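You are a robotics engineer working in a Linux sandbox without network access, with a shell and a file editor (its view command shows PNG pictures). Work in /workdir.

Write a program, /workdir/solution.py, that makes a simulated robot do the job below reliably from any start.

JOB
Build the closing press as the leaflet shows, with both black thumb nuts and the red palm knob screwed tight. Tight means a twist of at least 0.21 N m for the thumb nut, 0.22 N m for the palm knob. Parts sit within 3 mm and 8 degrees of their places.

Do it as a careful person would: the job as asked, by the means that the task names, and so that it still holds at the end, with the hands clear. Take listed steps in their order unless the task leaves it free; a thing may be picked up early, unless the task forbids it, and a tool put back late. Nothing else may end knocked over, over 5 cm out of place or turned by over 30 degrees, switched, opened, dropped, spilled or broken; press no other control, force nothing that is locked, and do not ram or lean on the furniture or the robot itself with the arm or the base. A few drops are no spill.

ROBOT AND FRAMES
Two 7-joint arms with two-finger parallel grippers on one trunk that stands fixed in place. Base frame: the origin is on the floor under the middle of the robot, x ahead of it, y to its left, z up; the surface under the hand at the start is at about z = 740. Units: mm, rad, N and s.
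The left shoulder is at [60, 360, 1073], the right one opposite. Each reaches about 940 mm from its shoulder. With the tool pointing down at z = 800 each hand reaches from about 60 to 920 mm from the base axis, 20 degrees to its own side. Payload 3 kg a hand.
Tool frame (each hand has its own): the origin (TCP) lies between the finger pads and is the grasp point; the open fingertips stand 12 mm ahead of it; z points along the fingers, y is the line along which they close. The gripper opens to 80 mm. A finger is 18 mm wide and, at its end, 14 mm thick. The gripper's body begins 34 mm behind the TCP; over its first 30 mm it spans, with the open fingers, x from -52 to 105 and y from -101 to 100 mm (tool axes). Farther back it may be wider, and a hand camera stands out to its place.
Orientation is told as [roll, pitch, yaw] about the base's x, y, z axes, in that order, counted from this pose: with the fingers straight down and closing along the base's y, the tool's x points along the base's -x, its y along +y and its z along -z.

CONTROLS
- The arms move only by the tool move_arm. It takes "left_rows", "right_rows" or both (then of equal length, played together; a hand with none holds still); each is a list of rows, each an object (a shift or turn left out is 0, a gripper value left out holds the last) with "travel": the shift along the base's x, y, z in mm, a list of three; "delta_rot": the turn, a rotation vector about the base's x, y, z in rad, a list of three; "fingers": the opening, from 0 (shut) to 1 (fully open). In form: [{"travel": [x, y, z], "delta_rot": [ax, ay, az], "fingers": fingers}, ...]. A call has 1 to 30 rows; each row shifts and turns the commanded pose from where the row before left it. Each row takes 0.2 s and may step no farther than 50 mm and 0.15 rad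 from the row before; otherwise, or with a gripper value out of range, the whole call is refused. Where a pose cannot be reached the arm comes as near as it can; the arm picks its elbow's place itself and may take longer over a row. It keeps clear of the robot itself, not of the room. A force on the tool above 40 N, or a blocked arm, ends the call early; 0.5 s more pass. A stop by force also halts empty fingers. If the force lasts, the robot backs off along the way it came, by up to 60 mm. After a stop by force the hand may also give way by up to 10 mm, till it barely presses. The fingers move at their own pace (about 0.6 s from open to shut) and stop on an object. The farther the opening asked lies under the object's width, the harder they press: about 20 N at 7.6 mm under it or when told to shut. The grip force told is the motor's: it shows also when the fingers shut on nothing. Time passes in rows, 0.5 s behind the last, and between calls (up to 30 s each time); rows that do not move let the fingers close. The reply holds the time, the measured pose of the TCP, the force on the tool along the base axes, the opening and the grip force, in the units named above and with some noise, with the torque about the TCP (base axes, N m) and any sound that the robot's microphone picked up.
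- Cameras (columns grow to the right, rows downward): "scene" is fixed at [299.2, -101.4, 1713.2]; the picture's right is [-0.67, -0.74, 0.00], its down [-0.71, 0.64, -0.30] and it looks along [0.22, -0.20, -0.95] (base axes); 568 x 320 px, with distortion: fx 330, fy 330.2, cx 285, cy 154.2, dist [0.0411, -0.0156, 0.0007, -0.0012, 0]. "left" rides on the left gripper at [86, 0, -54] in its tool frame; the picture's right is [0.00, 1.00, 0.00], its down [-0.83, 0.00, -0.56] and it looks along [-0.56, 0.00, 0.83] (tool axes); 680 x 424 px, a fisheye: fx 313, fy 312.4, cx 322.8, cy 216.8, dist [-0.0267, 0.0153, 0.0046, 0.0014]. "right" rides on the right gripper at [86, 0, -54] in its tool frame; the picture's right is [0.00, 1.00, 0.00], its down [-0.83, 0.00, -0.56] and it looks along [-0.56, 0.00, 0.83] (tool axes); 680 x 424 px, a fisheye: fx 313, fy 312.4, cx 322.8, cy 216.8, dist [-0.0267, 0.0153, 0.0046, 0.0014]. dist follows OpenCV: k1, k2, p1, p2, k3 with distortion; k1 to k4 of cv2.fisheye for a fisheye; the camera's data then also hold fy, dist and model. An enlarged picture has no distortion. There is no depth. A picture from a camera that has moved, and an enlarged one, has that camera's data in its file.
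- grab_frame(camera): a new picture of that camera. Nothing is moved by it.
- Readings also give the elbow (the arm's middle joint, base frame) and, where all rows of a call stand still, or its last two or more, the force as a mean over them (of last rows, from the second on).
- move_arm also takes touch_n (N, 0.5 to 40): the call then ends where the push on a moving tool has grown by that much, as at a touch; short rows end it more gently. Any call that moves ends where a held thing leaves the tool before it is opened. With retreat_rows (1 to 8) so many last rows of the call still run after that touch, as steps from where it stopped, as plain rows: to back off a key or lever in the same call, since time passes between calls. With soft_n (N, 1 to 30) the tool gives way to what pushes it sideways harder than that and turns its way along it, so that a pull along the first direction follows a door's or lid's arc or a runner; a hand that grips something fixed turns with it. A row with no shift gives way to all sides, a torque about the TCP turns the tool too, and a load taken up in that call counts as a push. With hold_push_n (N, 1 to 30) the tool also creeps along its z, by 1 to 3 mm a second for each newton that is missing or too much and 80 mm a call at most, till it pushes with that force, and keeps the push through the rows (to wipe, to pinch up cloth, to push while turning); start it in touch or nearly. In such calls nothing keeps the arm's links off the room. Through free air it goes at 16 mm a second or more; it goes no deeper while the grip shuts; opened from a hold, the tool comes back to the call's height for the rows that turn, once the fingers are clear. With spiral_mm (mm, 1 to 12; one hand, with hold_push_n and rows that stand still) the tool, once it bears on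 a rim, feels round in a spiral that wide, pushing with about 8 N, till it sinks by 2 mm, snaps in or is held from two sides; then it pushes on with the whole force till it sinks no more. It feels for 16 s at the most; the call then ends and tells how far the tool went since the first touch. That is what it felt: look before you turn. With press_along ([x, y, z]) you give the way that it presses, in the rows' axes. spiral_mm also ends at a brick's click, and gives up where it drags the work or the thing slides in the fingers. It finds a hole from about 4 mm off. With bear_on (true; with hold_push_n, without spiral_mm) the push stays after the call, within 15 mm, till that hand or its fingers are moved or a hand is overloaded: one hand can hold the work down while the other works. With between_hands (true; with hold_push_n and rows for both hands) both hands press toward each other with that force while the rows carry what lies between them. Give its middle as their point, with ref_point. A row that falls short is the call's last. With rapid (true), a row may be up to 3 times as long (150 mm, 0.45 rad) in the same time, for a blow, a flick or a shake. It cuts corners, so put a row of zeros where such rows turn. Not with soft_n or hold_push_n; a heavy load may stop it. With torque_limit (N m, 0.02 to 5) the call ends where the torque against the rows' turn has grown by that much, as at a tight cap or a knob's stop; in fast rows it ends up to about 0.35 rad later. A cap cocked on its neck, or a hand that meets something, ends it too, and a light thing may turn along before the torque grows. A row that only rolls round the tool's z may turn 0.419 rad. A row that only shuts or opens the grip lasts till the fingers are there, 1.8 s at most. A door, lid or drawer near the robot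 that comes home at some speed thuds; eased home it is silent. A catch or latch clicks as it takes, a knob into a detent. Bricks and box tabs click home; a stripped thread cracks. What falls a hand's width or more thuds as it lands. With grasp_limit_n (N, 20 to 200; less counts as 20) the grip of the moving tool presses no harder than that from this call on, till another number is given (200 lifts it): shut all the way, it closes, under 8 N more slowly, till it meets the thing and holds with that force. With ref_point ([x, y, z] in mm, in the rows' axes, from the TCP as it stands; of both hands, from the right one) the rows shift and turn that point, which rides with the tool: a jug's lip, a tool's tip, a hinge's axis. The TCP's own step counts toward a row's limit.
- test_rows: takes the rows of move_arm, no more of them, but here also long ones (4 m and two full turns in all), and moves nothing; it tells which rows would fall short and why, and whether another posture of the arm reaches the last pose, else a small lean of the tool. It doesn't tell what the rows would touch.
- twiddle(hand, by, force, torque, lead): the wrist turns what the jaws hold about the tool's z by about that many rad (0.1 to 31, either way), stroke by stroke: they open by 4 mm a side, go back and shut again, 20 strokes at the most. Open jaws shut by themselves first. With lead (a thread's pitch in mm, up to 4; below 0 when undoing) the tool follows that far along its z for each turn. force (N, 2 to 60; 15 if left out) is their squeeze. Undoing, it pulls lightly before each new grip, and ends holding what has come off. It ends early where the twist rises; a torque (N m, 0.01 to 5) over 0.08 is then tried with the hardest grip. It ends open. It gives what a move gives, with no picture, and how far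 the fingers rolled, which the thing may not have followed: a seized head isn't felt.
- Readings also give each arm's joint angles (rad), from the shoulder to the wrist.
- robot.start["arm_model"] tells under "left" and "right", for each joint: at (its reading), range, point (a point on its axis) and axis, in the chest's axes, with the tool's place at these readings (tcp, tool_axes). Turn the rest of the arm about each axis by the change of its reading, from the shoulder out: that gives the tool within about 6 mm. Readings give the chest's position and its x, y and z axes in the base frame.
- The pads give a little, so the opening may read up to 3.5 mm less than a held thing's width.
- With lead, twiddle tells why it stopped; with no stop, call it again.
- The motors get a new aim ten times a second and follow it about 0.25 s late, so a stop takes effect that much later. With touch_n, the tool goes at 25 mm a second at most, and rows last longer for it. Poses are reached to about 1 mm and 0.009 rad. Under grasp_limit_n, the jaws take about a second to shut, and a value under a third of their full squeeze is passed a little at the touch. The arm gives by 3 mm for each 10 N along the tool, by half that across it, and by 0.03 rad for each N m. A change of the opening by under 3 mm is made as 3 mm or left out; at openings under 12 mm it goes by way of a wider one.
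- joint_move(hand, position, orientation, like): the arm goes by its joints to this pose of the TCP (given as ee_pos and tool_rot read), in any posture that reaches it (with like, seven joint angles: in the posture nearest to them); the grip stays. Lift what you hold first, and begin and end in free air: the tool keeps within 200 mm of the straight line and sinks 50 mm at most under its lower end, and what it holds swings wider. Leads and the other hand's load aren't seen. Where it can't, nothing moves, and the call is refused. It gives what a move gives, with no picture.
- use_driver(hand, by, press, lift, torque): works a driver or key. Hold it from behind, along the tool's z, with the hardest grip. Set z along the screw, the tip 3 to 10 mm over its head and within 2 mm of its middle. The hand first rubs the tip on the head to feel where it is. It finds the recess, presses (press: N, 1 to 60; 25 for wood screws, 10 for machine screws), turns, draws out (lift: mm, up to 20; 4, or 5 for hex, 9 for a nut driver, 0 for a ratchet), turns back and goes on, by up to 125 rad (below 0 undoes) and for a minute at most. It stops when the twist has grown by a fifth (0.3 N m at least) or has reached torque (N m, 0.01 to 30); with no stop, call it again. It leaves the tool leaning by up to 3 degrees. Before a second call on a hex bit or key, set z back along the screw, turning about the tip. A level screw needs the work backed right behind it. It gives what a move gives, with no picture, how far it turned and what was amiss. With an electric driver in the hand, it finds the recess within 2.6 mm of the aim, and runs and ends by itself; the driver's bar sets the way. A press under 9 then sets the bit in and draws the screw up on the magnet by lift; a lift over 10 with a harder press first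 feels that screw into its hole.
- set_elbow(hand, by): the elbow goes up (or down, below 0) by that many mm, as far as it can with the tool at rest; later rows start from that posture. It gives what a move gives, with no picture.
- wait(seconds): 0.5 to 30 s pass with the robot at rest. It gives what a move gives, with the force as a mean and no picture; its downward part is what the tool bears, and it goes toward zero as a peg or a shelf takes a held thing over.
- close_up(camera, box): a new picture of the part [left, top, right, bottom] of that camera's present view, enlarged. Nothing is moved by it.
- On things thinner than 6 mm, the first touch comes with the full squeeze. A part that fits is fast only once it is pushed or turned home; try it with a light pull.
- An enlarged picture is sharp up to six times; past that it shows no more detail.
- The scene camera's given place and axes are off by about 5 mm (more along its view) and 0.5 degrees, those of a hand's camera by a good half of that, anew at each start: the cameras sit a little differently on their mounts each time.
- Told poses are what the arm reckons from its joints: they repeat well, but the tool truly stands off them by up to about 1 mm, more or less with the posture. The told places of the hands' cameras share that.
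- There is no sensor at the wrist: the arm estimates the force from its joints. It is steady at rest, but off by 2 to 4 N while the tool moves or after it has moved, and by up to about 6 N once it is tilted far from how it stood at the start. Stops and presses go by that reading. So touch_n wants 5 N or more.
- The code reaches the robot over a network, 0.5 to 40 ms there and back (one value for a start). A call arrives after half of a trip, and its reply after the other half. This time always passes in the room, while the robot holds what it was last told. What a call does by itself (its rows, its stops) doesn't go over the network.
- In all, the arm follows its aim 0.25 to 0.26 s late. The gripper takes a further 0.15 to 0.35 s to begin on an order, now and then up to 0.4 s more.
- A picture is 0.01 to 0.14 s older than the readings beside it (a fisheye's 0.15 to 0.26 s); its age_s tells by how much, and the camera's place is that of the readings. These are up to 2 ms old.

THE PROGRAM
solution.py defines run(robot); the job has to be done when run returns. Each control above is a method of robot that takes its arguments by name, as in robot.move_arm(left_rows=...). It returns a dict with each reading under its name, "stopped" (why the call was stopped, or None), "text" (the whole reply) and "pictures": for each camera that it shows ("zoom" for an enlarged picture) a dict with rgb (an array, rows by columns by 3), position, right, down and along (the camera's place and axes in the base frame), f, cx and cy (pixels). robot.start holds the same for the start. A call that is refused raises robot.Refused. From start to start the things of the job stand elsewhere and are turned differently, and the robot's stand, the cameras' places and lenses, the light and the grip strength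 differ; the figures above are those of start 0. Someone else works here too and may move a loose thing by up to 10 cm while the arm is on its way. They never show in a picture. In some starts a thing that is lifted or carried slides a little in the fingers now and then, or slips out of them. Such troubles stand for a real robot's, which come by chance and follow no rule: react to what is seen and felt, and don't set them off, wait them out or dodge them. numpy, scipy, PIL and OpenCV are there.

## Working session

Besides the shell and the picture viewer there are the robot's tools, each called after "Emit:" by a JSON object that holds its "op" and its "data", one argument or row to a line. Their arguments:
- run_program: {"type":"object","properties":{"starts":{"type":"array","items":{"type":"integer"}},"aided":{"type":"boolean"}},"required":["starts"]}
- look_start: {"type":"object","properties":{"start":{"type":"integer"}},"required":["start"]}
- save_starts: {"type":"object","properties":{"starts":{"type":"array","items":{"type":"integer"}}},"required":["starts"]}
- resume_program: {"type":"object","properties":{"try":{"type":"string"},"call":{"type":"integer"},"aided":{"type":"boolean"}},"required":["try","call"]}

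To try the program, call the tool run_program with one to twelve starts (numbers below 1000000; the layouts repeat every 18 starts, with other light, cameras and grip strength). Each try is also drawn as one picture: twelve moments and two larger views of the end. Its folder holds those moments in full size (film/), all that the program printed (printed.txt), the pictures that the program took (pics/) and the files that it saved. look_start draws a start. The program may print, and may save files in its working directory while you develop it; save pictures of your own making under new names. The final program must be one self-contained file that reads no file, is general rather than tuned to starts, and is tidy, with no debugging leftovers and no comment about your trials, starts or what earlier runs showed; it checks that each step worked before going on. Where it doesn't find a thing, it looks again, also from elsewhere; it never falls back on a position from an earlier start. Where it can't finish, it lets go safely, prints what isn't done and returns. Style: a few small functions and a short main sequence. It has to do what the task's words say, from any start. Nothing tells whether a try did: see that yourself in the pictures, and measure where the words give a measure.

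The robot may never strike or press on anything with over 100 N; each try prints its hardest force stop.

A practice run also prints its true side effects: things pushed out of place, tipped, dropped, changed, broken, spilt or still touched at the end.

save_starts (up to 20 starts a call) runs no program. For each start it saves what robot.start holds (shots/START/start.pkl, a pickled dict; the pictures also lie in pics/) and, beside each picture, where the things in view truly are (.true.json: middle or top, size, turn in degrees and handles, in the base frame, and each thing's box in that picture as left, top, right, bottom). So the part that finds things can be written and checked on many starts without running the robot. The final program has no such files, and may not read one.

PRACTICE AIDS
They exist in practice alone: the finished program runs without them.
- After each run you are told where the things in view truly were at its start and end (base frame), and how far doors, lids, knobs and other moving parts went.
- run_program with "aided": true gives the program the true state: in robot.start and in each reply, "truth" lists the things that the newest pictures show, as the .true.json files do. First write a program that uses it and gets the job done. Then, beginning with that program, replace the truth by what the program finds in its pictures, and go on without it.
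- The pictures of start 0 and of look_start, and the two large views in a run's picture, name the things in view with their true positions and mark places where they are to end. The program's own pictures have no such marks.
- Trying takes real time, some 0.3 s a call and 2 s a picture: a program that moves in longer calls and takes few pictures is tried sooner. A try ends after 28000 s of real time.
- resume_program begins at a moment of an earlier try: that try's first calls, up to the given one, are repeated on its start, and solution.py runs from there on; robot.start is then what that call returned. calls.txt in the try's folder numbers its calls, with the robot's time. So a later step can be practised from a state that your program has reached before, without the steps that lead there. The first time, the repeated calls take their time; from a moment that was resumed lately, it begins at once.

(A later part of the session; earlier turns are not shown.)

```bash
cd /workdir && cat runs/022_start164/printed.txt | cut -c1-200 | head -60; cat simplan.py | head -80; diff press_020.py press_022.py | head -150
```

```text
# offline check of the planner on all layouts (true part poses, clutter from surveys); FALL=n topples n parts
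from ev import *
import time,os
class A:
    def reaches(s,*p): return True
    def unwind(s): pass
CL={}
for d in sorted(glob.glob('runs/01[2-4]*/survey.pkl')+glob.glob('runs/01[56]*/survey.pkl')): CL[int(d.split('start')[1].split('/')[0])%18]=pickle.load(open(d,'rb'))
FALL=int(os.environ.get('FALL',0))
for s in map(int,sys.argv[1:]):
    rng=np.random.default_rng(s); s0=s; s%=18
    j=P.Job.__new__(P.Job); j.arm=A(); j.done=[]; j.attempt=0; T=truth(s)
    ps=lambda t:np.array([*t['centre'][:2],740,np.radians(t['yaw'])])
    j.base=ps([t for t in T if t['name']=='press base'][0]); j.loose=[(KINDS[t['name']],ps(t)) for t in T if t['name'] in KINDS]
    j.clutter=CL[s][3]
    j.loose+=[(P.KNOB,p) for n,p in CL[s][2] if n=='palm knob']
    j.bench=None; j.bumps=[]; j.note_clutter(j.clutter.copy())
    out=[]; t0=time.time()
    def take(part,grip,hand): j.loose=[o for o in j.loose if o is not part]; out.append('MOVE %s t%.2f str%.1f'%(part[0].name,hand[4],P.strain(hand))); return grip
    j.take=take; j.set_down=lambda h:out.append('to t%.2f str%.1f'%(h[4],P.strain(h))); j.identify=lambda k,p:(k,p)
    falls=set(rng.choice([1,2,3,4,5,6,7,8,12,13,15],FALL,replace=False))
    for i,(k,g,al) in enumerate(P.STEPS):
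        goal=P.slot(j.base,k,al)+[0,0,k.let_go-k.seat,0]
        if i in falls and any(p[0] is k for p in j.loose):
            part=[p for p in j.loose if p[0] is k][0]; fk=P.postures(k)[1:]; fk=fk[rng.integers(len(fk))]
            j.loose=[o for o in j.loose if o is not part]
            for _ in range(100):
                pose=part[1]+np.r_[rng.normal(0,30,2),0,rng.uniform(0,6.3)]
                pts=np.vstack([P.tops(*o) for o in j.parts()]+[j.clutter])
                if not P.covers(fk,pose,pts,3).any() and not P.covers(P.BASE,j.base,pose[None],0)[0]: break
            j.loose.append((fk,pose)); out.append('[FALL %s]'%fk.name)
        try:
            for _ in range(7):
                plan=j.plan([p for p in j.loose if p[0] is k],k,goal)
                if plan: break
                j.prepare(k)
            part,grip,a,b=plan
            r=[]
            for h,q in((a,part[1]),(b,goal)):
                c=j.space(q,part)[1]; r.append(P.gaps(h,grip.opening,c[c[:,2]>q[2]+grip.tips-1]).min(initial=99))
            st=max(P.strain(a),P.strain(b))
            if abs(a[4])>0.2 or r[0]<7 or r[1]<3.5 or st>0.6 or (grip is not k.grips[0] and k is not P.BLOCK): out.append('%s g%d t%.2f room %.0f/%.0f str %.1f/%.1f'%(k.name.split()[-1],k.grips.index(grip),a[4],*r,P.strain(a),P.strain(b)))
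            j.loose=[o for o in j.loose if o is not part]
        except (P.Failed,TypeError) as e: out.append('FAIL %s %s'%(k.name,e))
        j.done.append((k,g,al))
    print(s0,'%.0fs'%(time.time()-t0),'; '.join(out),flush=True)
36,37c36,37
< def ring(radius, z, x=0.0):
<     """A level circle as rows of (x, y, z, normal x, normal y)."""
---
> def ring(radius, z, x=0.0, squash=1.0):
>     """A level circle, or an ellipse that is shorter along x, as rows of (x, y, z, normal x, normal y)."""
39c39,40
<     return np.c_[x + radius * np.cos(a), radius * np.sin(a), z + 0 * a, np.cos(a), np.sin(a)]
---
>     normal = np.arctan2(squash * np.sin(a), np.cos(a))
>     return np.c_[x + squash * radius * np.cos(a), radius * np.sin(a), z + 0 * a, np.cos(normal), np.sin(normal)]
73a75
>         self.flat, self.top = self.size[0] > 50, self.edges[0, 2]
75c77
<         self.upright, self.period = self, np.pi
---
>         self.upright, self.turned, self.period = self, self, np.pi
83c85,94
<     kind.upright, kind.period = upright, 2 * np.pi
---
>     kind.upright, kind.turned, kind.period = upright, upright, 2 * np.pi
>     return kind
> 
> 
> def upturned(lying, rim, boss, lean):
>     """A round kind of part as it looks upside down, with its boss on top; one turn lays it on its side."""
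>     upright = lying.upright
>     kind = Kind("upturned " + upright.name, upright.size, [rim, boss], upright.colour, [Grip(upright.size[0], 3, -2)],
>                 studs=(boss,), lean=lean)
>     kind.upright, kind.turned = upright, lying
113a125,128
> LYING_NUT = fallen(NUT, (16, 29.4), headed(16, 11, (29.4, 20), 14.7), NUT.colour, -7, 1.35, 7)
> LYING_KNOB = fallen(KNOB, (36, 44), headed(36, 16, (44, 25), 22), KNOB.colour, -11, 1.36, 9)
> UPTURNED = {NUT: upturned(LYING_NUT, ring(14.7, 11), ring(10, 16), 1.35),
>             KNOB: upturned(LYING_KNOB, ring(22, 16), ring(12.5, 36), 1.48)}
120c135,136
<           fallen(KNOB, (36, 44), headed(36, 16, (44, 25), 22), KNOB.colour, -11, 1.36, 9)]
---
>           fallen(KNOB, (45, 44), [ring(22, 24, -6.5, 0.7), headed(45, 30, (44, 25), 15)[1]], KNOB.colour, -5, 1.13, 9),
>           LYING_NUT, LYING_KNOB, *UPTURNED.values()]
179c195,196
<     return np.array(fingers + [[(-21, -101, -95), (21, 101, -34)], [(-52, -17, -80), (-21, 17, -44)],
---
>     return np.array(fingers + [[(-21, -101, -95), (21, 101, -34)], [(-28, -90, -104), (28, 90, -70)],
>                                [(-52, -17, -80), (-21, 17, -44)],
347,348c364,365
< def detect(views, kind, corner, extent):
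<     """The likely poses of a kind of part on the table, as (score, kind, pose), the best first."""
---
> def detect(views, kind, corner, extent, floor=TABLE):
>     """The likely poses of a kind of part on a level, as (score, kind, pose), the best first."""
351c368
<     edge, colour = focus(views, corner, shape, cell, TABLE + kind.rims[0][0, 2])
---
>     edge, colour = focus(views, corner, shape, cell, floor + kind.top)
366c383
<         pose = np.r_[corner + cell * np.array(at), TABLE, yaws[at]]
---
>         pose = np.r_[corner + cell * np.array(at), floor, yaws[at]]
379c396
<     hue = view.plan(corner, (200, 200), 0.5, TABLE + 14)[0][..., 1:]
---
>     hue = view.plan(corner, (200, 200), 0.5, guess[2] + 14)[0][..., 1:]
385c402
<             return np.r_[centre, TABLE, np.radians(angle + 90 * (sides[1] > sides[0]))]
---
>             return np.r_[centre, guess[2], np.radians(angle + 90 * (sides[1] > sides[0]))]
410c427
< def candidates(views, kinds, points, corner, extent):
---
> def candidates(views, kinds, points, corner, extent, floor=TABLE):
412c429
<     found = []
---
>     found, points = [], points[points[:, 2] > floor + 10]
414c431
<         for score, kind, pose in detect(views, posture, corner, extent):
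---
>         for score, kind, pose in detect(views, posture, corner, extent, floor):
620,623c637,648
<         found = candidates(views, self.missing, points, *area)
<         for score, kind, pose in sorted(found, key=lambda item: -self.credit(*item))[:60]:
<             if kind.upright in self.missing and not any(covers(*other, pose[None], 4)[0] for other in self.parts()):
<                 sure = score > 0.38 and not kind.lean
---
>         self.accept(views, candidates(views, self.missing, points, *area))
>         for flat, pose in self.parts():
>             if flat.flat and (small := [kind for kind in self.missing if not kind.flat]):
>                 self.accept(views, candidates(views, small, points, pose[:2] - 150, (300, 300), pose[2] + flat.top))
>         self.note_clutter(points)
> 
>     def accept(self, views, found):
>         """Takes the best finds for the missing parts, the flat ones first since others may have fallen on them."""
>         found = sorted(found, key=lambda item: -self.credit(*item))[:60]
>         for score, kind, pose in sorted(found, key=lambda item: not item[1].flat):
>             if kind.upright in self.missing and self.rests(pose):
>                 sure = score > 0.38 and not kind.lean and not (kind in UPTURNED and self.surveys > 1)
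627c652,658
<         self.note_clutter(points)
---
> 
>     def rests(self, pose):
>         """Whether a loose part can be at a pose: on the free table or on top of a flat part, but not in its place."""
>         kind, _, along = STEPS[len(self.done)]
>         below = [(at[2] + other.top, other.flat) for other, at in self.parts() if covers(other, at, pose[None], 4)[0]]
>         floor, flat = max(below, default=(TABLE, True))
>         return flat and abs(pose[2] - floor) < 3 and not covers(kind, slot(self.base, kind, along), pose[None], 0)[0]
643c674
<         stands = [np.r_[guess[:2] + 66 * heading(yaw)[:2], 1005, yaw, 0.3] for yaw in bearing(guess) + [1.45, 0, 2.5]]
---
>         stands = [np.r_[guess[:2] + 66 * heading(yaw)[:2], guess[2] + 265, yaw, 0.3] for yaw in bearing(guess) + [1.45, 0, 2.5]]
647c678,679
<         found = [item for posture in postures(kind.upright) for item in detect(views, posture, guess[:2] - half, [2 * half] * 2)]
---
>         area = guess[:2] - half, (2 * half, 2 * half), guess[2]
>         found = [item for posture in postures(kind.upright) for item in detect(views, posture, *area)]
652c684,685
<                 if quality < 0.2:
---
>                 either_way = kind.round and kind.upright in UPTURNED
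>                 if quality < (0.45 if either_way else 0.2):
653a687,688
>                 if either_way:
>                     kind = self.way_up(kind.upright, pose)
659a695,700
>     def way_up(self, kind, pose):
>         """The posture of a standing nut or knob: upside down, its boss shows."""
>         other = UPTURNED[kind]
>         views = self.views_from([np.r_[pose[:2], pose[2] + 195, bearing(pose) + 0.8, 0]], (other, pose))
>         return other if fit(views, other.studs[0], pose, 2)[1] > 0.35 else kind
> 
666c707
<         face = np.array([[-kind.size[0] / 2, y, kind.edges[0, 2] / 2 + 2, 0, 0] for y in across])
---
>         face = np.array([[-kind.size[0] / 2, y, kind.top / 2 + 2, 0, 0] for y in across])
716c757,759
<         """Poses on the table with room for a part and for the hand around it, the best first."""
---
>         """Poses on the table with room for a part and for the hand around it, the best first.
> 
>         A part that is still to be turned is put, if possible, where the slanted hand can take it."""
719c762
<         turns = [0] if result.round else np.arange(0, result.period - 0.1, np.pi / 2)
---
>         turns = [0] if result.round else np.arange(0, result.period - 0.1, np.pi / (4 if result.lean else 2))
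728c771
<             if len(chosen) < 40 and all(np.linalg.norm((spot - other) * [1, 1, 0, 30]) > 35 for other in chosen):
---
>             if len(chosen) < 25 * len(turns) + 15 and all(np.linalg.norm((spot - at) * [1, 1, 0, 50]) > 35 for at in chosen):
730,732c773,777
```

```bash
cd /workdir && grep -n "^ *[<>]\|FAILED\|Looking\|LOOSE\|loose" runs/022_start164/log.txt | cut -c1-200 | head -120
```

```text
2: >find_base t3 #1 ()
14: >put_back t28 #19 ()
15: >survey t28 #19 ()
52: >identify t65 #55 (palm knob [ 229.82 -486.76  740.      0.  ])
55: >way_up t100 #57 (palm knob [ 227.27 -487.75  740.01    0.  ])
59: <way_up palm knob cpu 0.1
60: <identify (palm knob [ 227.27 -487.75  740.01    0.  ]) cpu 0.7
61: loose ((ram plate [ 547.48 -278.33  739.99    1.62]) (die block [ 263.88 -265.68  739.98    1.51]) (keeper bar [ 351.57 -547.01  739.94    0.61]) (lock nest [ 389.51 -153.24  740.01    1.27]) (pun
63: >plan t103 #60 (((die block [ 263.88 -265.68  739.98    1.51])) die block [ 417.82 -298.76  760.      1.39])
64: <plan None cpu 0.0
65: >prepare t103 #60 (die block)
66: >shift t103 #60 ((die block [ 263.88 -265.68  739.98    1.51]) die block)
67: >plan t103 #60 (((die block [ 263.88 -265.68  739.98    1.51])) die block [ 380.   -470.    740.      2.96])
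69: <plan None cpu 0.0
70: >plan t103 #61 (((die block [ 263.88 -265.68  739.98    1.51])) die block [ 425.   -515.    740.      1.39])
77: <plan None cpu 0.1
78: >plan t103 #67 (((die block [ 263.88 -265.68  739.98    1.51])) die block [ 230.   -275.    740.      1.39])
80: <plan None cpu 0.0
81: <shift False cpu 0.2
82: >shift t103 #68 ((locating pin [ 276.35 -167.72  739.94   -0.29]) locating pin [ 263.88 -265.68  739.98    1.51])
83: >plan t103 #68 (((locating pin [ 276.35 -167.72  739.94   -0.29])) locating pin [ 425.   -485.    740.      1.39])
92: <plan None cpu 0.8
93: >plan t103 #76 (((locating pin [ 276.35 -167.72  739.94   -0.29])) locating pin [ 380.   -470.    740.      1.39])
102: <plan None cpu 0.5
103: >plan t103 #84 (((locating pin [ 276.35 -167.72  739.94   -0.29])) locating pin [ 485.   -425.    740.      1.39])
112: <plan None cpu 0.9
113: >plan t103 #92 (((locating pin [ 276.35 -167.72  739.94   -0.29])) locating pin [ 335.   -470.    740.      1.39])
122: <plan None cpu 0.5
123: >plan t103 #100 (((locating pin [ 276.35 -167.72  739.94   -0.29])) locating pin [ 455.   -455.    740.      1.39])
132: <plan None cpu 0.8
133: >plan t103 #108 (((locating pin [ 276.35 -167.72  739.94   -0.29])) locating pin [ 380.   -110.    740.      1.39])
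142: <plan None cpu 0.6
143: >plan t103 #116 (((locating pin [ 276.35 -167.72  739.94   -0.29])) locating pin [485.   -95.   740.     1.39])
152: <plan None cpu 1.0
153: >plan t103 #124 (((locating pin [ 276.35 -167.72  739.94   -0.29])) locating pin [ 455.   -155.    740.      1.39])
162: <plan None cpu 1.0
163: >plan t103 #132 (((locating pin [ 276.35 -167.72  739.94   -0.29])) locating pin [ 500.   -290.    740.      1.39])
172: <plan None cpu 1.1
173: >plan t103 #140 (((locating pin [ 276.35 -167.72  739.94   -0.29])) locating pin [ 485.   -365.    740.      1.39])
182: <plan None cpu 0.8
183: >plan t103 #148 (((locating pin [ 276.35 -167.72  739.94   -0.29])) locating pin [ 500.   -170.    740.      1.39])
192: <plan None cpu 0.7
193: >plan t103 #156 (((locating pin [ 276.35 -167.72  739.94   -0.29])) locating pin [ 320.   -515.    740.      1.39])
202: <plan None cpu 0.4
203: >plan t103 #164 (((locating pin [ 276.35 -167.72  739.94   -0.29])) locating pin [455.   -50.   740.     1.39])
212: <plan None cpu 1.2
213: >plan t103 #172 (((locating pin [ 276.35 -167.72  739.94   -0.29])) locating pin [ 305.   -440.    740.      1.39])
222: <plan None cpu 0.4
223: >plan t103 #180 (((locating pin [ 276.35 -167.72  739.94   -0.29])) locating pin [ 545.   -155.    740.      1.39])
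232: <plan None cpu 1.2
233: >plan t103 #188 (((locating pin [ 276.35 -167.72  739.94   -0.29])) locating pin [410.   -50.   740.     1.39])
242: <plan None cpu 0.5
243: >plan t103 #196 (((locating pin [ 276.35 -167.72  739.94   -0.29])) locating pin [365.   -50.   740.     1.39])
252: <plan None cpu 0.5
253: >plan t103 #204 (((locating pin [ 276.35 -167.72  739.94   -0.29])) locating pin [ 335.   -410.    740.      1.39])
262: <plan None cpu 0.3
263: >plan t103 #212 (((locating pin [ 276.35 -167.72  739.94   -0.29])) locating pin [ 260.   -440.    740.      1.39])
272: <plan None cpu 0.3
273: <shift False cpu 13.4
274: FAILED prepare the die block cannot be reached
275:Looking again: the die block cannot be reached.
276: >put_back t103 #220 ()
277: >survey t103 #220 ()
306: >identify t158 #255 (thumb nut [ 501.82 -480.76  740.      0.  ])
309: >way_up t192 #257 (thumb nut [ 500.86 -478.9   740.      0.02])
312: <way_up thumb nut cpu 0.0
313: <identify (thumb nut [ 500.86 -478.9   740.      0.02]) cpu 0.2
314: >identify t194 #259 (thumb nut [ 544.82 -413.76  740.      0.  ])
317: >way_up t196 #261 (thumb nut [ 543.52 -412.54  740.     -0.07])
320: <way_up thumb nut cpu 0.1
321: <identify (thumb nut [ 543.52 -412.54  740.     -0.07]) cpu 0.2
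324: >identify t199 #263 (palm knob [ 228.82 -485.76  740.      0.  ])
327: >way_up t202 #265 (palm knob [ 226.84 -487.56  740.01    0.  ])
331: <way_up palm knob cpu 0.1
332: <identify (palm knob [ 226.84 -487.56  740.01    0.  ]) cpu 0.6
336: loose ((ram plate [ 547.18 -278.25  739.98    1.61]) (die block [ 264.01 -265.73  739.97    1.52]) (keeper bar [ 351.03 -547.18  739.97    0.62]) (lock nest [ 388.96 -153.28  740.02    1.26]) (pu
338: >plan t206 #268 (((die block [ 264.01 -265.73  739.97    1.52])) die block [ 417.82 -298.76  760.      1.39])
339: <plan None cpu 0.0
340: >prepare t206 #268 (die block)
341: >shift t206 #268 ((die block [ 264.01 -265.73  739.97    1.52]) die block)
342: >plan t206 #268 (((die block [ 264.01 -265.73  739.97    1.52])) die block [ 380.   -470.    740.      2.96])
344: <plan None cpu 0.0
345: >plan t206 #269 (((die block [ 264.01 -265.73  739.97    1.52])) die block [ 425.   -515.    740.      1.39])
352: <plan None cpu 0.0
353: >plan t206 #275 (((die block [ 264.01 -265.73  739.97    1.52])) die block [ 335.   -455.    740.      2.96])
354: <plan None cpu 0.0
355: >plan t206 #275 (((die block [ 264.01 -265.73  739.97    1.52])) die block [ 320.   -290.    740.      1.39])
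359: <plan None cpu 0.0
360: >plan t206 #278 (((die block [ 264.01 -265.73  739.97    1.52])) die block [ 290.   -260.    740.      2.96])
365: <plan None cpu 0.0
366: >plan t206 #282 (((die block [ 264.01 -265.73  739.97    1.52])) die block [ 275.   -335.    740.      2.96])
367: <plan None cpu 0.0
368: >plan t206 #282 (((die block [ 264.01 -265.73  739.97    1.52])) die block [ 245.   -275.    740.      2.96])
373: <plan None cpu 0.0
374: >plan t206 #286 (((die block [ 264.01 -265.73  739.97    1.52])) die block [ 230.   -275.    740.      1.39])
376: <plan None cpu 0.0
377: >plan t206 #287 (((die block [ 264.01 -265.73  739.97    1.52])) die block [ 230.   -320.    740.      2.96])
378: <plan None cpu 0.0
379: <shift False cpu 0.3
380: >shift t206 #287 ((locating pin [ 276.4  -167.49  739.94    0.3 ]) locating pin [ 264.01 -265.73  739.97    1.52])
381: >plan t206 #287 (((locating pin [ 276.4  -167.49  739.94    0.3 ])) locating pin [ 425.   -485.    740.      1.39])
390: <plan None cpu 0.5
391: >plan t206 #295 (((locating pin [ 276.4  -167.49  739.94    0.3 ])) locating pin [ 380.   -470.    740.      1.39])
400: <plan None cpu 0.4
401: >plan t206 #303 (((locating pin [ 276.4  -167.49  739.94    0.3 ])) locating pin [ 485.   -425.    740.      1.39])
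410: <plan None cpu 0.6
411: >plan t206 #311 (((locating pin [ 276.4  -167.49  739.94    0.3 ])) locating pin [ 335.   -470.    740.      1.39])
420: <plan None cpu 0.4
421: >plan t206 #319 (((locating pin [ 276.4  -167.49  739.94    0.3 ])) locating pin [ 455.   -455.    740.      1.39])
430: <plan None cpu 0.6
431: >plan t206 #327 (((locating pin [ 276.4  -167.49  739.94    0.3 ])) locating pin [500.   -95.   740.     1.39])
440: <plan None cpu 0.7
441: >plan t206 #335 (((locating pin [ 276.4  -167.49  739.94    0.3 ])) locating pin [ 380.   -110.    740.      1.39])
450: <plan None cpu 0.5
451: >plan t206 #343 (((locating pin [ 276.4  -167.49  739.94    0.3 ])) locating pin [ 470.   -155.    740.      1.39])
460: <plan None cpu 0.9
461: >plan t206 #351 (((locating pin [ 276.4  -167.49  739.94    0.3 ])) locating pin [ 500.   -290.    740.      1.39])
470: <plan None cpu 1.1
471: >plan t206 #359 (((locating pin [ 276.4  -167.49  739.94    0.3 ])) locating pin [ 485.   -380.    740.      1.39])
480: <plan None cpu 0.8
```

```bash
cd /workdir && ls runs | grep -E "019|020|022" | tr '\n' ' '; ls runs/019_start146 runs/022_start164 | head -40; cat runs/019_start146/printed.txt; sed -n 1,60p runs/019_start146/calls.txt | cut -c1-140 | tail -30
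```

```text
019_start140 019_start141 019_start142 019_start143 019_start144 019_start145 019_start146 019_start147 019_start148 019_start149 020_start150 020_start151 020_start152 020_start153 020_start154 020_start155 020_start156 020_start157 020_start158 020_start159 020_start160 020_start161 022_start162 022_start163 022_start164 022_start165 022_start166 022_start167 022_start169 022_start170 runs/019_start146:
calls.txt
film
film.png
pics
printed.txt
solution.py

runs/022_start164:
calls.txt
f000.pkl
f001.pkl
f002.pkl
f003.pkl
f004.pkl
f005.pkl
f006.pkl
f007.pkl
f008.pkl
f009.pkl
f010.pkl
f011.pkl
f012.pkl
f013.pkl
f014.pkl
f015.pkl
f016.pkl
f017.pkl
f018.pkl
f019.pkl
f020.pkl
f021.pkl
f022.pkl
f023.pkl
f024.pkl
f025.pkl
f026.pkl
f027.pkl
f028.pkl
f029.pkl
The press is built, with both thumb nuts and the palm knob tight.
31 46.0 s move_arm
32 46.0 s grab_frame
33 47.4 s move_arm
34 47.4 s grab_frame
35 49.1 s move_arm
36 49.2 s grab_frame
37 50.7 s move_arm
38 50.8 s grab_frame
39 52.3 s move_arm
40 52.3 s grab_frame
41 54.3 s move_arm
42 54.3 s grab_frame
43 55.9 s move_arm
44 55.9 s grab_frame
45 58.1 s move_arm
46 58.1 s grab_frame
47 59.5 s move_arm
48 59.5 s grab_frame
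49 61.9 s move_arm
50 61.9 s grab_frame
51 63.6 s move_arm
52 63.7 s grab_frame
53 64.4 s move_arm
54 65.2 s move_arm
55 65.2 s grab_frame
56 95.2 s test_rows
57 98.5 s move_arm
58 98.6 s close_up
59 100.5 s move_arm
60 100.5 s close_up
```

```bash
cd /workdir && sed -n 52,92p runs/022_start164/log.txt | cut -c1-420; echo ....; grep -n "^ *[<>]\(take\|set_down\|bring\|build\|prepare\|shift\|survey\)\|FAILED\|Looking" runs/022_start164/log.txt | cut -c1-220 | sed -n 10,90p
```

```text
 >identify t65 #55 (palm knob [ 229.82 -486.76  740.      0.  ])
   #56 t100 move_19 -> [ 282.1 -525.9 1005.4] rot[ 0.    0.3  -0.64] F[ 1. -1. -1.] T[ 0.37  0.1  -0.13] op80.0 gf0 el[ -21. -290. 1381.]  {"right joints allow a turn about the tool's z of": [3.142, -4.712]}
  fit f017 palm knob v25-25 [ 227.27 -487.75  740.01    0.  ] d [0.45 0.01 0.01 0.03] q 0.99
 >way_up t100 #57 (palm knob [ 227.27 -487.75  740.01    0.  ])
   #58 t103 move_9 -> [ 242.4 -497.8  953. ] rot[ 0.    0.07 -0.05] F[-0. -2.  0.] T[ 0.4  -0.04 -0.09] op80.0 gf0 el[-219. -522. 1124.]  {'right hand out of reach, approached as far as the arm can': "row 6 (row 6: the arm would meet the robot's body; short by 11.0 mm and 0.105 rad)", "right joints allow a turn about the tool's z of": [0.0, -0.175]}
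   #59 t103 move_4 -> [ 242.  -497.9  953.2] rot[ 0.    0.08 -0.05] F[-0. -3.  0.] T[ 0.39 -0.08 -0.16] op80.0 gf0 el[-219. -522. 1125.]  {'right hand out of reach, approached as far as the arm can': 'row 1 (row 1: joint 4 at its end (1 is at the shoulder); short by 13.0 mm and 0.105 rad)', "right joints allow a turn about the tool's z of": [0.0, -0.175]}
  fit f018 ? v26-26 [ 226.34 -488.65  740.01    0.01] d [-0.92 -0.9  -0.    0.44] q 0.06
 <way_up palm knob cpu 0.1
 <identify (palm knob [ 227.27 -487.75  740.01    0.  ]) cpu 0.7
 loose ((ram plate [ 547.48 -278.33  739.99    1.62]) (die block [ 263.88 -265.68  739.98    1.51]) (keeper bar [ 351.57 -547.01  739.94    0.61]) (lock nest [ 389.51 -153.24  740.01    1.27]) (punch [388.84 -24.16 740.02  -0.31]) (lock nest [251.27 -20.87 740.02   1.47]) (stop collar [ 447.35 -104.32  740.      0.  ]) (stop collar [ 511.33 -133.97  739.96    0.11]) (return spring [ 297.74 -392.51  739.98    0.06]) (
 missing ()
 >plan t103 #60 (((die block [ 263.88 -265.68  739.98    1.51])) die block [ 417.82 -298.76  760.      1.39])
 <plan None cpu 0.0
 >prepare t103 #60 (die block)
 >shift t103 #60 ((die block [ 263.88 -265.68  739.98    1.51]) die block)
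 >plan t103 #60 (((die block [ 263.88 -265.68  739.98    1.51])) die block [ 380.   -470.    740.      2.96])
   #61 test_rows right hand would fall short: row 1, 2, 3, 4, 5 (row 1: the arm would meet the robot's body; short by 147.0 mm and 0.785 rad; another posture of the arm reaches the last pose)
 <plan None cpu 0.0
 >plan t103 #61 (((die block [ 263.88 -265.68  739.98    1.51])) die block [ 425.   -515.    740.      1.39])
   #62 test_rows right hand would fall short: row 1, 2, 3, 4, 5 (row 1: the arm would meet the robot's body; short by 133.0 mm and 0.803 rad; another posture of the arm reaches the last pose)
   #63 test_rows right hand would fall short: row 1, 2, 3, 4 (row 1: the arm would meet the robot's body; short by 133.0 mm and 0.785 rad; another posture of the arm reaches the last pose)
   #64 test_rows right hand would fall short: row 1, 2, 3, 4, 5 (row 1: the arm would meet the robot's body; short by 133.0 mm and 0.785 rad; another posture of the arm reaches the last pose)
   #65 test_rows right hand would fall short: row 1, 2, 3, 4 (row 1: the arm would meet the robot's body; short by 133.0 mm and 0.803 rad; another posture of the arm reaches the last pose)
   #66 test_rows right hand would fall short: row 1, 2, 3, 4 (row 1: the arm would meet the robot's body; short by 147.0 mm and 0.785 rad; another posture of the arm reaches the last pose)
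   #67 test_rows right hand would fall short: row 1, 2, 3, 4 (row 1: the arm would meet the robot's body; short by 119.0 mm and 0.803 rad; another posture of the arm reaches the last pose)
 <plan None cpu 0.1
 >plan t103 #67 (((die block [ 263.88 -265.68  739.98    1.51])) die block [ 230.   -275.    740.      1.39])
   #68 test_rows right hand would fall short: row 1, 2, 3, 4, 5 (row 1: the arm would meet the robot's body; short by 133.0 mm and 0.803 rad; another posture of the arm reaches the last pose)
 <plan None cpu 0.0
 <shift False cpu 0.2
 >shift t103 #68 ((locating pin [ 276.35 -167.72  739.94   -0.29]) locating pin [ 263.88 -265.68  739.98    1.51])
 >plan t103 #68 (((locating pin [ 276.35 -167.72  739.94   -0.29])) locating pin [ 425.   -485.    740.      1.39])
   #69 test_rows right hand would fall short: row 1, 2, 3 (row 1: the arm would meet the robot's body; short by 352.0 mm and 1.047 rad; another posture of the arm reaches the last pose)
   #70 test_rows right hand would fall short: row 1, 2, 3 (row 1: the arm would meet the robot's body; short by 352.0 mm and 1.047 rad; another posture of the arm reaches the last pose)
   #71 test_rows right hand would fall short: row 1, 2, 3 (row 1: the arm would meet the robot's body; short by 352.0 mm and 1.047 rad; another posture of the arm reaches the last pose)
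   #72 test_rows right hand would fall short: row 1, 2, 3, 4 (row 1: the arm would meet the robot's body; short by 175.0 mm and 0.611 rad; another posture of the arm reaches the last pose)
   #73 test_rows right hand would fall short: row 1, 2, 3, 4 (row 1: the arm would meet the robot's body; short by 175.0 mm and 0.611 rad; another posture of the arm reaches the last pose)
   #74 test_rows right hand would fall short: row 1, 2, 3 (row 1: the arm would meet the robot's body; short by 352.0 mm and 0.89 rad; another posture of the arm reaches the last pose)
   #75 test_rows right hand would fall short: row 1, 2, 3, 4 (row 1: the arm would meet the robot's body; short by 175.0 mm and 0.611 rad; another posture of the arm reaches the last pose)
   #76 test_rows right hand would fall short: row 1, 2, 3 (row 1: the arm would meet the robot's body; short by 352.0 mm and 0.89 rad; another posture of the arm reaches the last pose)
 <plan None cpu 0.8
....
340: >prepare t206 #268 (die block)
341: >shift t206 #268 ((die block [ 264.01 -265.73  739.97    1.52]) die block)
379: <shift False cpu 0.3
380: >shift t206 #287 ((locating pin [ 276.4  -167.49  739.94    0.3 ]) locating pin [ 264.01 -265.73  739.97    1.52])
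591: <shift False cpu 12.8
592: FAILED prepare the die block cannot be reached
593:Looking again: the die block cannot be reached.
595: >survey t206 #455 ()
662: >prepare t314 #506 (die block)
663: >shift t314 #506 ((die block [ 263.75 -265.63  739.97    1.52]) die block)
666: >take t314 #507 ((die block [ 263.75 -265.63  739.97    1.52]) Grip(36,5.0,32.0,0.00) [ 265.5  -233.68  757.91    1.52    0.3 ])
674: <take Grip(36,4.7,31.7,0.00) cpu 0.3
675: >set_down t328 #515 ([ 411.5  -475.64  757.94   -0.18    0.3 ])
689: <shift True cpu 0.5
692: >prepare t350 #526 (die block)
693: >shift t350 #526 ((die block [ 379.39 -470.32  740.      2.97]) die block)
696: >take t350 #527 ((die block [ 379.39 -470.32  740.      2.97]) Grip(36,5.0,32.0,0.00) [ 410.9  -475.89  757.94   -0.18    0.3 ])
704: <take Grip(36,5.6,32.3,0.00) cpu 0.3
705: >set_down t363 #535 ([ 441.5  -460.64  757.94   -0.18    0.3 ])
719: <shift True cpu 0.6
722: >prepare t381 #546 (die block)
723: >shift t381 #546 ((die block [ 409.01 -454.71  740.      2.98]) die block)
726: >take t381 #547 ((die block [ 409.01 -454.71  740.      2.98]) Grip(36,5.0,32.0,0.00) [ 440.58 -459.94  757.94   -0.16    0.3 ])
734: <take Grip(36,5.0,31.8,0.00) cpu 0.3
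735: >set_down t395 #555 ([ 411.5  -475.64  757.94   -0.18    0.3 ])
749: <shift True cpu 0.6
752: >prepare t413 #566 (die block)
753: >shift t413 #566 ((die block [ 379.4  -469.88  740.      2.97]) die block)
756: >take t413 #567 ((die block [ 379.4  -469.88  740.      2.97]) Grip(36,5.0,32.0,0.00) [ 410.93 -475.34  757.94   -0.17    0.3 ])
764: <take Grip(36,5.7,32.0,0.00) cpu 0.2
765: >set_down t426 #575 ([ 441.5  -460.64  757.94   -0.18    0.3 ])
779: <shift True cpu 0.6
782: >prepare t445 #586 (die block)
783: >shift t445 #586 ((die block [ 409.52 -454.6   740.      2.97]) die block)
786: >take t445 #587 ((die block [ 409.52 -454.6   740.      2.97]) Grip(36,5.0,32.0,0.00) [ 441.04 -460.11  757.94   -0.17    0.3 ])
794: <take Grip(36,4.7,31.9,0.00) cpu 0.3
795: >set_down t458 #595 ([ 411.5  -475.64  757.94   -0.18    0.3 ])
809: <shift True cpu 0.6
812: >prepare t477 #606 (die block)
813: >shift t477 #606 ((die block [ 380.03 -469.56  740.      2.97]) die block)
816: >take t477 #607 ((die block [ 380.03 -469.56  740.      2.97]) Grip(36,5.0,32.0,0.00) [ 411.57 -475.    757.94   -0.17    0.3 ])
824: <take Grip(36,5.5,32.3,0.00) cpu 0.3
825: >set_down t490 #615 ([ 441.5  -460.64  757.94   -0.18    0.3 ])
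839: <shift True cpu 0.7
842: >prepare t508 #626 (die block)
843: >shift t508 #626 ((die block [ 409.53 -455.19  740.      2.97]) die block)
846: >take t508 #627 ((die block [ 409.53 -455.19  740.      2.97]) Grip(36,5.0,32.0,0.00) [ 441.06 -460.7   757.94   -0.17    0.3 ])
854: <take Grip(36,4.7,32.3,0.00) cpu 0.3
855: >set_down t522 #635 ([ 411.5  -475.64  757.94   -0.18    0.3 ])
869: <shift True cpu 0.7
870:Looking again: the die block cannot be brought to its place.
872: >survey t540 #646 ()
936: >prepare t622 #695 (die block)
937: >shift t622 #695 ((die block [ 380.35 -470.33  739.97    2.96]) die block)
942: >take t622 #696 ((die block [ 380.35 -470.33  739.97    2.96]) Grip(36,5.0,32.0,0.00) [ 411.83 -476.06  757.95   -0.18    0.45])
950: <take Grip(36,4.5,31.3,0.00) cpu 0.3
951: >set_down t634 #704 ([ 291.5  -250.64  757.98   -0.18    0.45])
965: <shift True cpu 0.7
968: >prepare t657 #715 (die block)
969: >shift t657 #715 ((die block [ 260.45 -244.13  740.      2.97]) die block)
974: >take t657 #716 ((die block [ 260.45 -244.13  740.      2.97]) Grip(36,5.0,0.0,0.00) [ 260.45 -244.13  757.98   -0.17    0.45])
982: <take Grip(36,4.7,-0.3,0.00) cpu 0.3
983: >set_down t670 #724 ([ 320.   -290.    757.98    1.39    0.45])
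997: <shift True cpu 0.6
1000: >take t693 #736 ((die block [ 318.82 -289.04  740.      1.39]) Grip(36,5.0,-32.0,0.00) [ 313.07 -320.52  757.98    1.39    0.45])
1008: <take Grip(36,4.6,-31.8,0.00) cpu 0.3
1028: >take t725 #758 ((locating pin [402.22 -83.37 740.01   0.31]) Grip(14,20.0,0.0,0.00) [402.22 -83.37 772.01   0.55   0.  ])
1036: <take Grip(14,19.7,0.7,0.00) cpu 0.2
1055: >take t754 #779 ((locating pin [ 276.51 -167.7   739.96   -0.28]) Grip(14,20.0,0.0,0.00) [ 276.51 -167.7   772.57    1.      0.15])
1063: <take Grip(14,19.6,-0.4,0.00) cpu 0.2
1082: >take t786 #800 ((lock nest [ 389.21 -153.34  740.02    1.27]) Grip(19,13.0,0.0,0.00) [ 389.21 -153.34  765.02    1.27    0.  ])
1090: <take Grip(19,13.1,-0.2,0.00) cpu 0.3
1111: >take t818 #823 ((lock nest [251.15 -20.91 740.     1.48]) Grip(19,13.0,0.0,0.00) [251.15 -20.91 765.     1.48   0.  ])
1119: <take Grip(19,13.0,-0.3,0.00) cpu 0.2
1138: >take t850 #844 ((stop collar [ 447.15 -104.31  740.02    0.03]) Grip(22,12.0,0.0,0.00) [ 447.15 -104.31  764.02    0.85    0.  ])
1146: <take Grip(22,11.7,-0.3,0.00) cpu 0.3
1166: >take t887 #866 ((stop collar [ 511.2  -133.88  739.99    0.1 ]) Grip(22,12.0,0.0,0.00) [ 511.2  -133.88  763.99    0.55    0.  ])
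1174: <take Grip(22,12.6,-0.0,0.00) cpu 0.3
1194: >take t920 #888 ((return spring [ 297.62 -392.78  740.      0.  ]) Grip(22,19.0,0.0,0.00) [ 297.62 -392.78  771.98    0.1     0.45])
1202: <take Grip(22,18.5,-0.4,0.00) cpu 0.3
1222: >take t951 #910 ((return spring [ 247.49 -393.39  739.98    0.32]) Grip(22,19.0,0.0,0.00) [ 247.49 -393.39  771.71   -0.35    0.6 ])
```

```bash
cd /workdir && cat devrun.py | head -120; cat sol_stage.py | head -80
```

```text
# dev wrapper: logs everything that press.py does
import sys,os,time,pickle,traceback
import numpy as np
np.set_printoptions(precision=2,suppress=True,linewidth=200)
T0=time.time()
class R:
    def __init__(s,robot): s.r=robot; s.start=robot.start; s.Refused=robot.Refused; s.n=0; s.t=0; s.last=robot.start
    def __getattr__(s,name):
        f=getattr(s.r,name)
        def g(**k):
            if time.time()-T0>5400: raise TimeoutError('dev real-time guard')
            try: o=f(**k)
            except s.Refused as e: print('   REFUSED',name,e); raise
            s.n+=1; s.t=o.get('time_s',s.t)
            if name in('move_arm','twiddle','wait','joint_move','set_elbow') and 'right_ee_pos' in o:
                s.last=o
                kk={a:b for a,b in k.items() if 'rows' not in a and a!='hand'}
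                extra={a:b for a,b in o.items() if not a.startswith(('left_','right_','chest')) and a not in('text','pictures','time_s','stopped','truth')}
                print('   #%d t%.0f %s%s%s -> %s rot%s F%s T%s op%.1f gf%.0f el%s %s %s'%(s.n,s.t,name[:5],len(k.get('right_rows',[])),kk or '',np.array(o['right_ee_pos']),np.array(o['right_tool_rot']),np.round(o['right_ft_force'],0),np.array(o['right_torque']),o['right_opening'],o['right_grip_force'],np.round(o['right_elbow']),o['stopped'] or '',extra or ''))
            elif name=='test_rows' and 'every row' not in o['text']: print('   #%d test_rows'%s.n,o['text'][:200].replace('\n',' '))
            return o
        return g
def instrument(P,robot,held_pics=True):
    sys.stdout=open('log.txt','w',buffering=1)
    r=R(robot); n=[0]; V0=P.View.__init__
    def vi(s,picture,mount,hidden):
        pickle.dump((picture,mount,hidden),open('v%03d.pkl'%n[0],'wb')); s.n=n[0]; n[0]+=1; V0(s,picture,mount,hidden)
    P.View.__init__=vi
    f0=P.fit; nf=[0]
    def fit(views,edges,guess,reach,*a,**k):
        o=f0(views,edges,guess,reach,*a,**k)
        name=[q.name for q in list(vars(P).values())+P.FALLEN if isinstance(q,P.Kind) and q.edges is edges] or ['?']
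        pickle.dump(([v.n for v in views],name[0],edges,guess,reach,a,k,o),open('f%03d.pkl'%nf[0],'wb'))
        print('  fit f%03d'%nf[0],name[0],'v%d-%d'%(views[0].n,views[-1].n),o[0][:4],'d',(o[0][:4]-guess)*[1,1,1,57.3],'q %.2f'%o[1]); nf[0]+=1; return o
    P.fit=fit
    m0=P.measure
    def measure(views,kind,guess,reach,*a,**k):
        P.fit=f0
        try:
            o=m0(views,kind,guess,reach,*a,**k); k.pop('need',0); p=f0(views,kind.edges,guess,reach,*a,**k)[0]
            q=[f0([v],kind.edges,p,1.2)[1] for v in views]
        finally: P.fit=fit
        pickle.dump(([v.n for v in views],kind.name,kind.edges,guess,reach,a,k,(p,np.mean(q))),open('f%03d.pkl'%nf[0],'wb'))
        print('  meas f%03d'%nf[0],kind.name,'v%d-%d'%(views[0].n,views[-1].n),p,'d',(p-guess)*[1,1,1,57.3],'q',np.array(q),'NONE' if o is None else ''); nf[0]+=1; return o
    P.measure=measure
    def wrap(name):
        m=getattr(P.Job,name)
        def show(a):
            if isinstance(a,P.Kind): return a.name
            if isinstance(a,(tuple,list)): return '('+' '.join(show(b) for b in a)+')'
            if isinstance(a,P.Grip): return 'Grip(%.0f,%.1f,%.1f,%.2f)'%(a.width,a.tips,a.along,a.turn)
            if isinstance(a,np.ndarray) and a.size>8: return 'arr'
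            return str(a)
        def w(s,*a,**k):
            print(('STEP' if name=='build_in' else ' >'+name),'t%.0f #%d'%(r.t,r.n),show(a)); t=time.process_time()
            try: o=m(s,*a,**k)
            except P.Failed as e: print(' FAILED',name,e); raise
            if o is not None or name in('plan','identify'): print(' <'+name,show(o),'cpu %.1f'%(time.process_time()-t))
            if name=='survey':
                print(' loose',show(s.loose)); print(' missing',show(s.missing))
                pickle.dump((s.base,s.mount,[(k.name,p) for k,p in s.loose],s.clutter),open('survey%s.pkl'%('' if s.surveys==1 else s.surveys),'wb'))
            return o
        setattr(P.Job,name,w)
    for name in 'find_base survey identify way_up hollow plan take set_down put_back shift prepare jog over_place lower screw seated build_in'.split():
        if hasattr(P.Job,name): wrap(name)
    if held_pics:
        c0=P.Job.check_grip; nh=[0]
        def cg(s,kind,grip):
            pic=r.close_up(camera='right',box=[173,124,473,424])['pictures']['zoom']
            pickle.dump((pic,s.mount,kind.name,(grip.width,grip.tips,grip.along,grip.turn),s.arm.pose,s.arm.tool,s.arm.opening,r.t),open('h%03d.pkl'%nh[0],'wb'))
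            print('  held h%03d'%nh[0],kind.name,s.arm.opening); nh[0]+=1
            return c0(s,kind,grip)
        P.Job.check_grip=cg
    return r
def main(P,robot,**k):
    r=instrument(P,robot,**k)
    try: P.run(r); print('END t%.0f'%r.t)
    except TimeoutError: print('CRASH timeout')
    except Exception: print('CRASH',traceback.format_exc()); raise

def probe(P,job,kind):
    """loosening torque curve"""
    a=job.arm; r=job.robot
    a.fingers(0); T=[]
    for i in range(14):
        o=r.r.move_arm(right_rows=[{"delta_rot":[0,0,0.02 if i else 0]},{},{}]); r.n+=1
        T.append((o['right_tool_rot'][2],o['right_torque'][2]))
    a.take(o); T=np.array(T); print('PROBE',kind.name,'gf',o['right_grip_force'],'op',o['right_opening'],'ang',(np.unwrap(T[:,0])-T[0,0]).round(3).tolist(),'T',T[:,1].tolist())
    a.take(r.twiddle(hand="right",by=31,force=20,torque=P.TWIST,lead=1.25))
# dev: the whole job, with parts put into awkward postures first
import sys,os; sys.path.insert(0,'/workdir'); sys.dont_write_bytecode=True
import press as P, devrun, numpy as np, copy
S=int(os.getcwd().split('start')[-1].split('/')[0])
PLAN={162:{10:'up',15:'up'},163:{10:'bar',15:'lean'},164:{10:'up',15:'up'},165:{10:'up',15:'side'},166:{12:'base',15:'up'},170:{10:'up',15:'lean'},167:{3:'plate',10:'side',15:'lean'},169:{10:'up',12:'bar',15:'up'}}
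def turn(job,make,result):
    for _ in range(3):
        part=job.loose.pop(); job.loose.append(make(part))
        if job.shift(job.loose[-1],result): return
        if not job.shift(job.loose[-1],job.loose[-1][0]): break
    raise P.Failed('no turn')
def stage(job,kind,mode):
    part=[p for p in job.loose if p[0] is kind][0]
    if mode in('bar','plate','base'):
        fk,fp=[p for p in job.parts() if p[0] is {'bar':P.BAR,'plate':P.PLATE,'base':P.BASE}[mode]][0]
        for part in [p for p in job.loose if p[0] is kind]:
            for a,b in {'bar':[(18,0),(-18,0)],'plate':[(52,0),(-52,0)],'base':[(95,36),(95,-36),(-95,36),(-95,-36)]}[mode]:
                goal=fp+np.r_[(a*P.heading(fp[3])+b*P.heading(fp[3]+np.pi/2))[:2],fk.top,0]
                if plan:=job.plan([part],kind,goal):
                    job.take(*plan[:3]); job.set_down(plan[3]); print('STAGED',mode,goal); return
        raise P.Failed('no perch')
    job.loose=[o for o in job.loose if o is not part]+[part]
    k=copy.copy(kind); k.lean=0.95 if mode=='lean' else 1.35 if kind is P.NUT else 1.55; k.grips=[P.Grip(kind.size[0],3 if kind is P.NUT else 14,-2)]
    lying=P.LYING_NUT if kind is P.NUT else P.LYING_KNOB
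    turn(job,lambda p:(k,p[1]),lying); print('STAGED side',job.loose[-1][0].name,job.loose[-1][0].size,job.loose[-1][1])
    if mode!='up': return
    def rev(p):
        r=copy.copy(p[0]); r.lean=1.4; r.grips=[P.Grip(r.size[1],7,-3 if kind is P.NUT else 3)]+p[0].grips[1:]
        return r,p[1]+[0,0,0,np.pi]
    turn(job,rev,P.UPTURNED[kind]); print('STAGED up',job.loose[-1][0].name,job.loose[-1][1])
def run(robot):
    b0=P.Job.build_in; todo=dict(PLAN.get(S,{}))
    def build_in(job,kind,guide,along):
        if mode:=todo.pop(len(job.done),None):
            job.survey()
            try: stage(job,kind,mode)
            except (P.Failed,IndexError) as e: print('HARNESS',e); job.put_back()
            job.survey()
        return b0(job,kind,guide,along)
    P.Job.build_in=build_in
    devrun.main(P,robot,held_pics=False)
```

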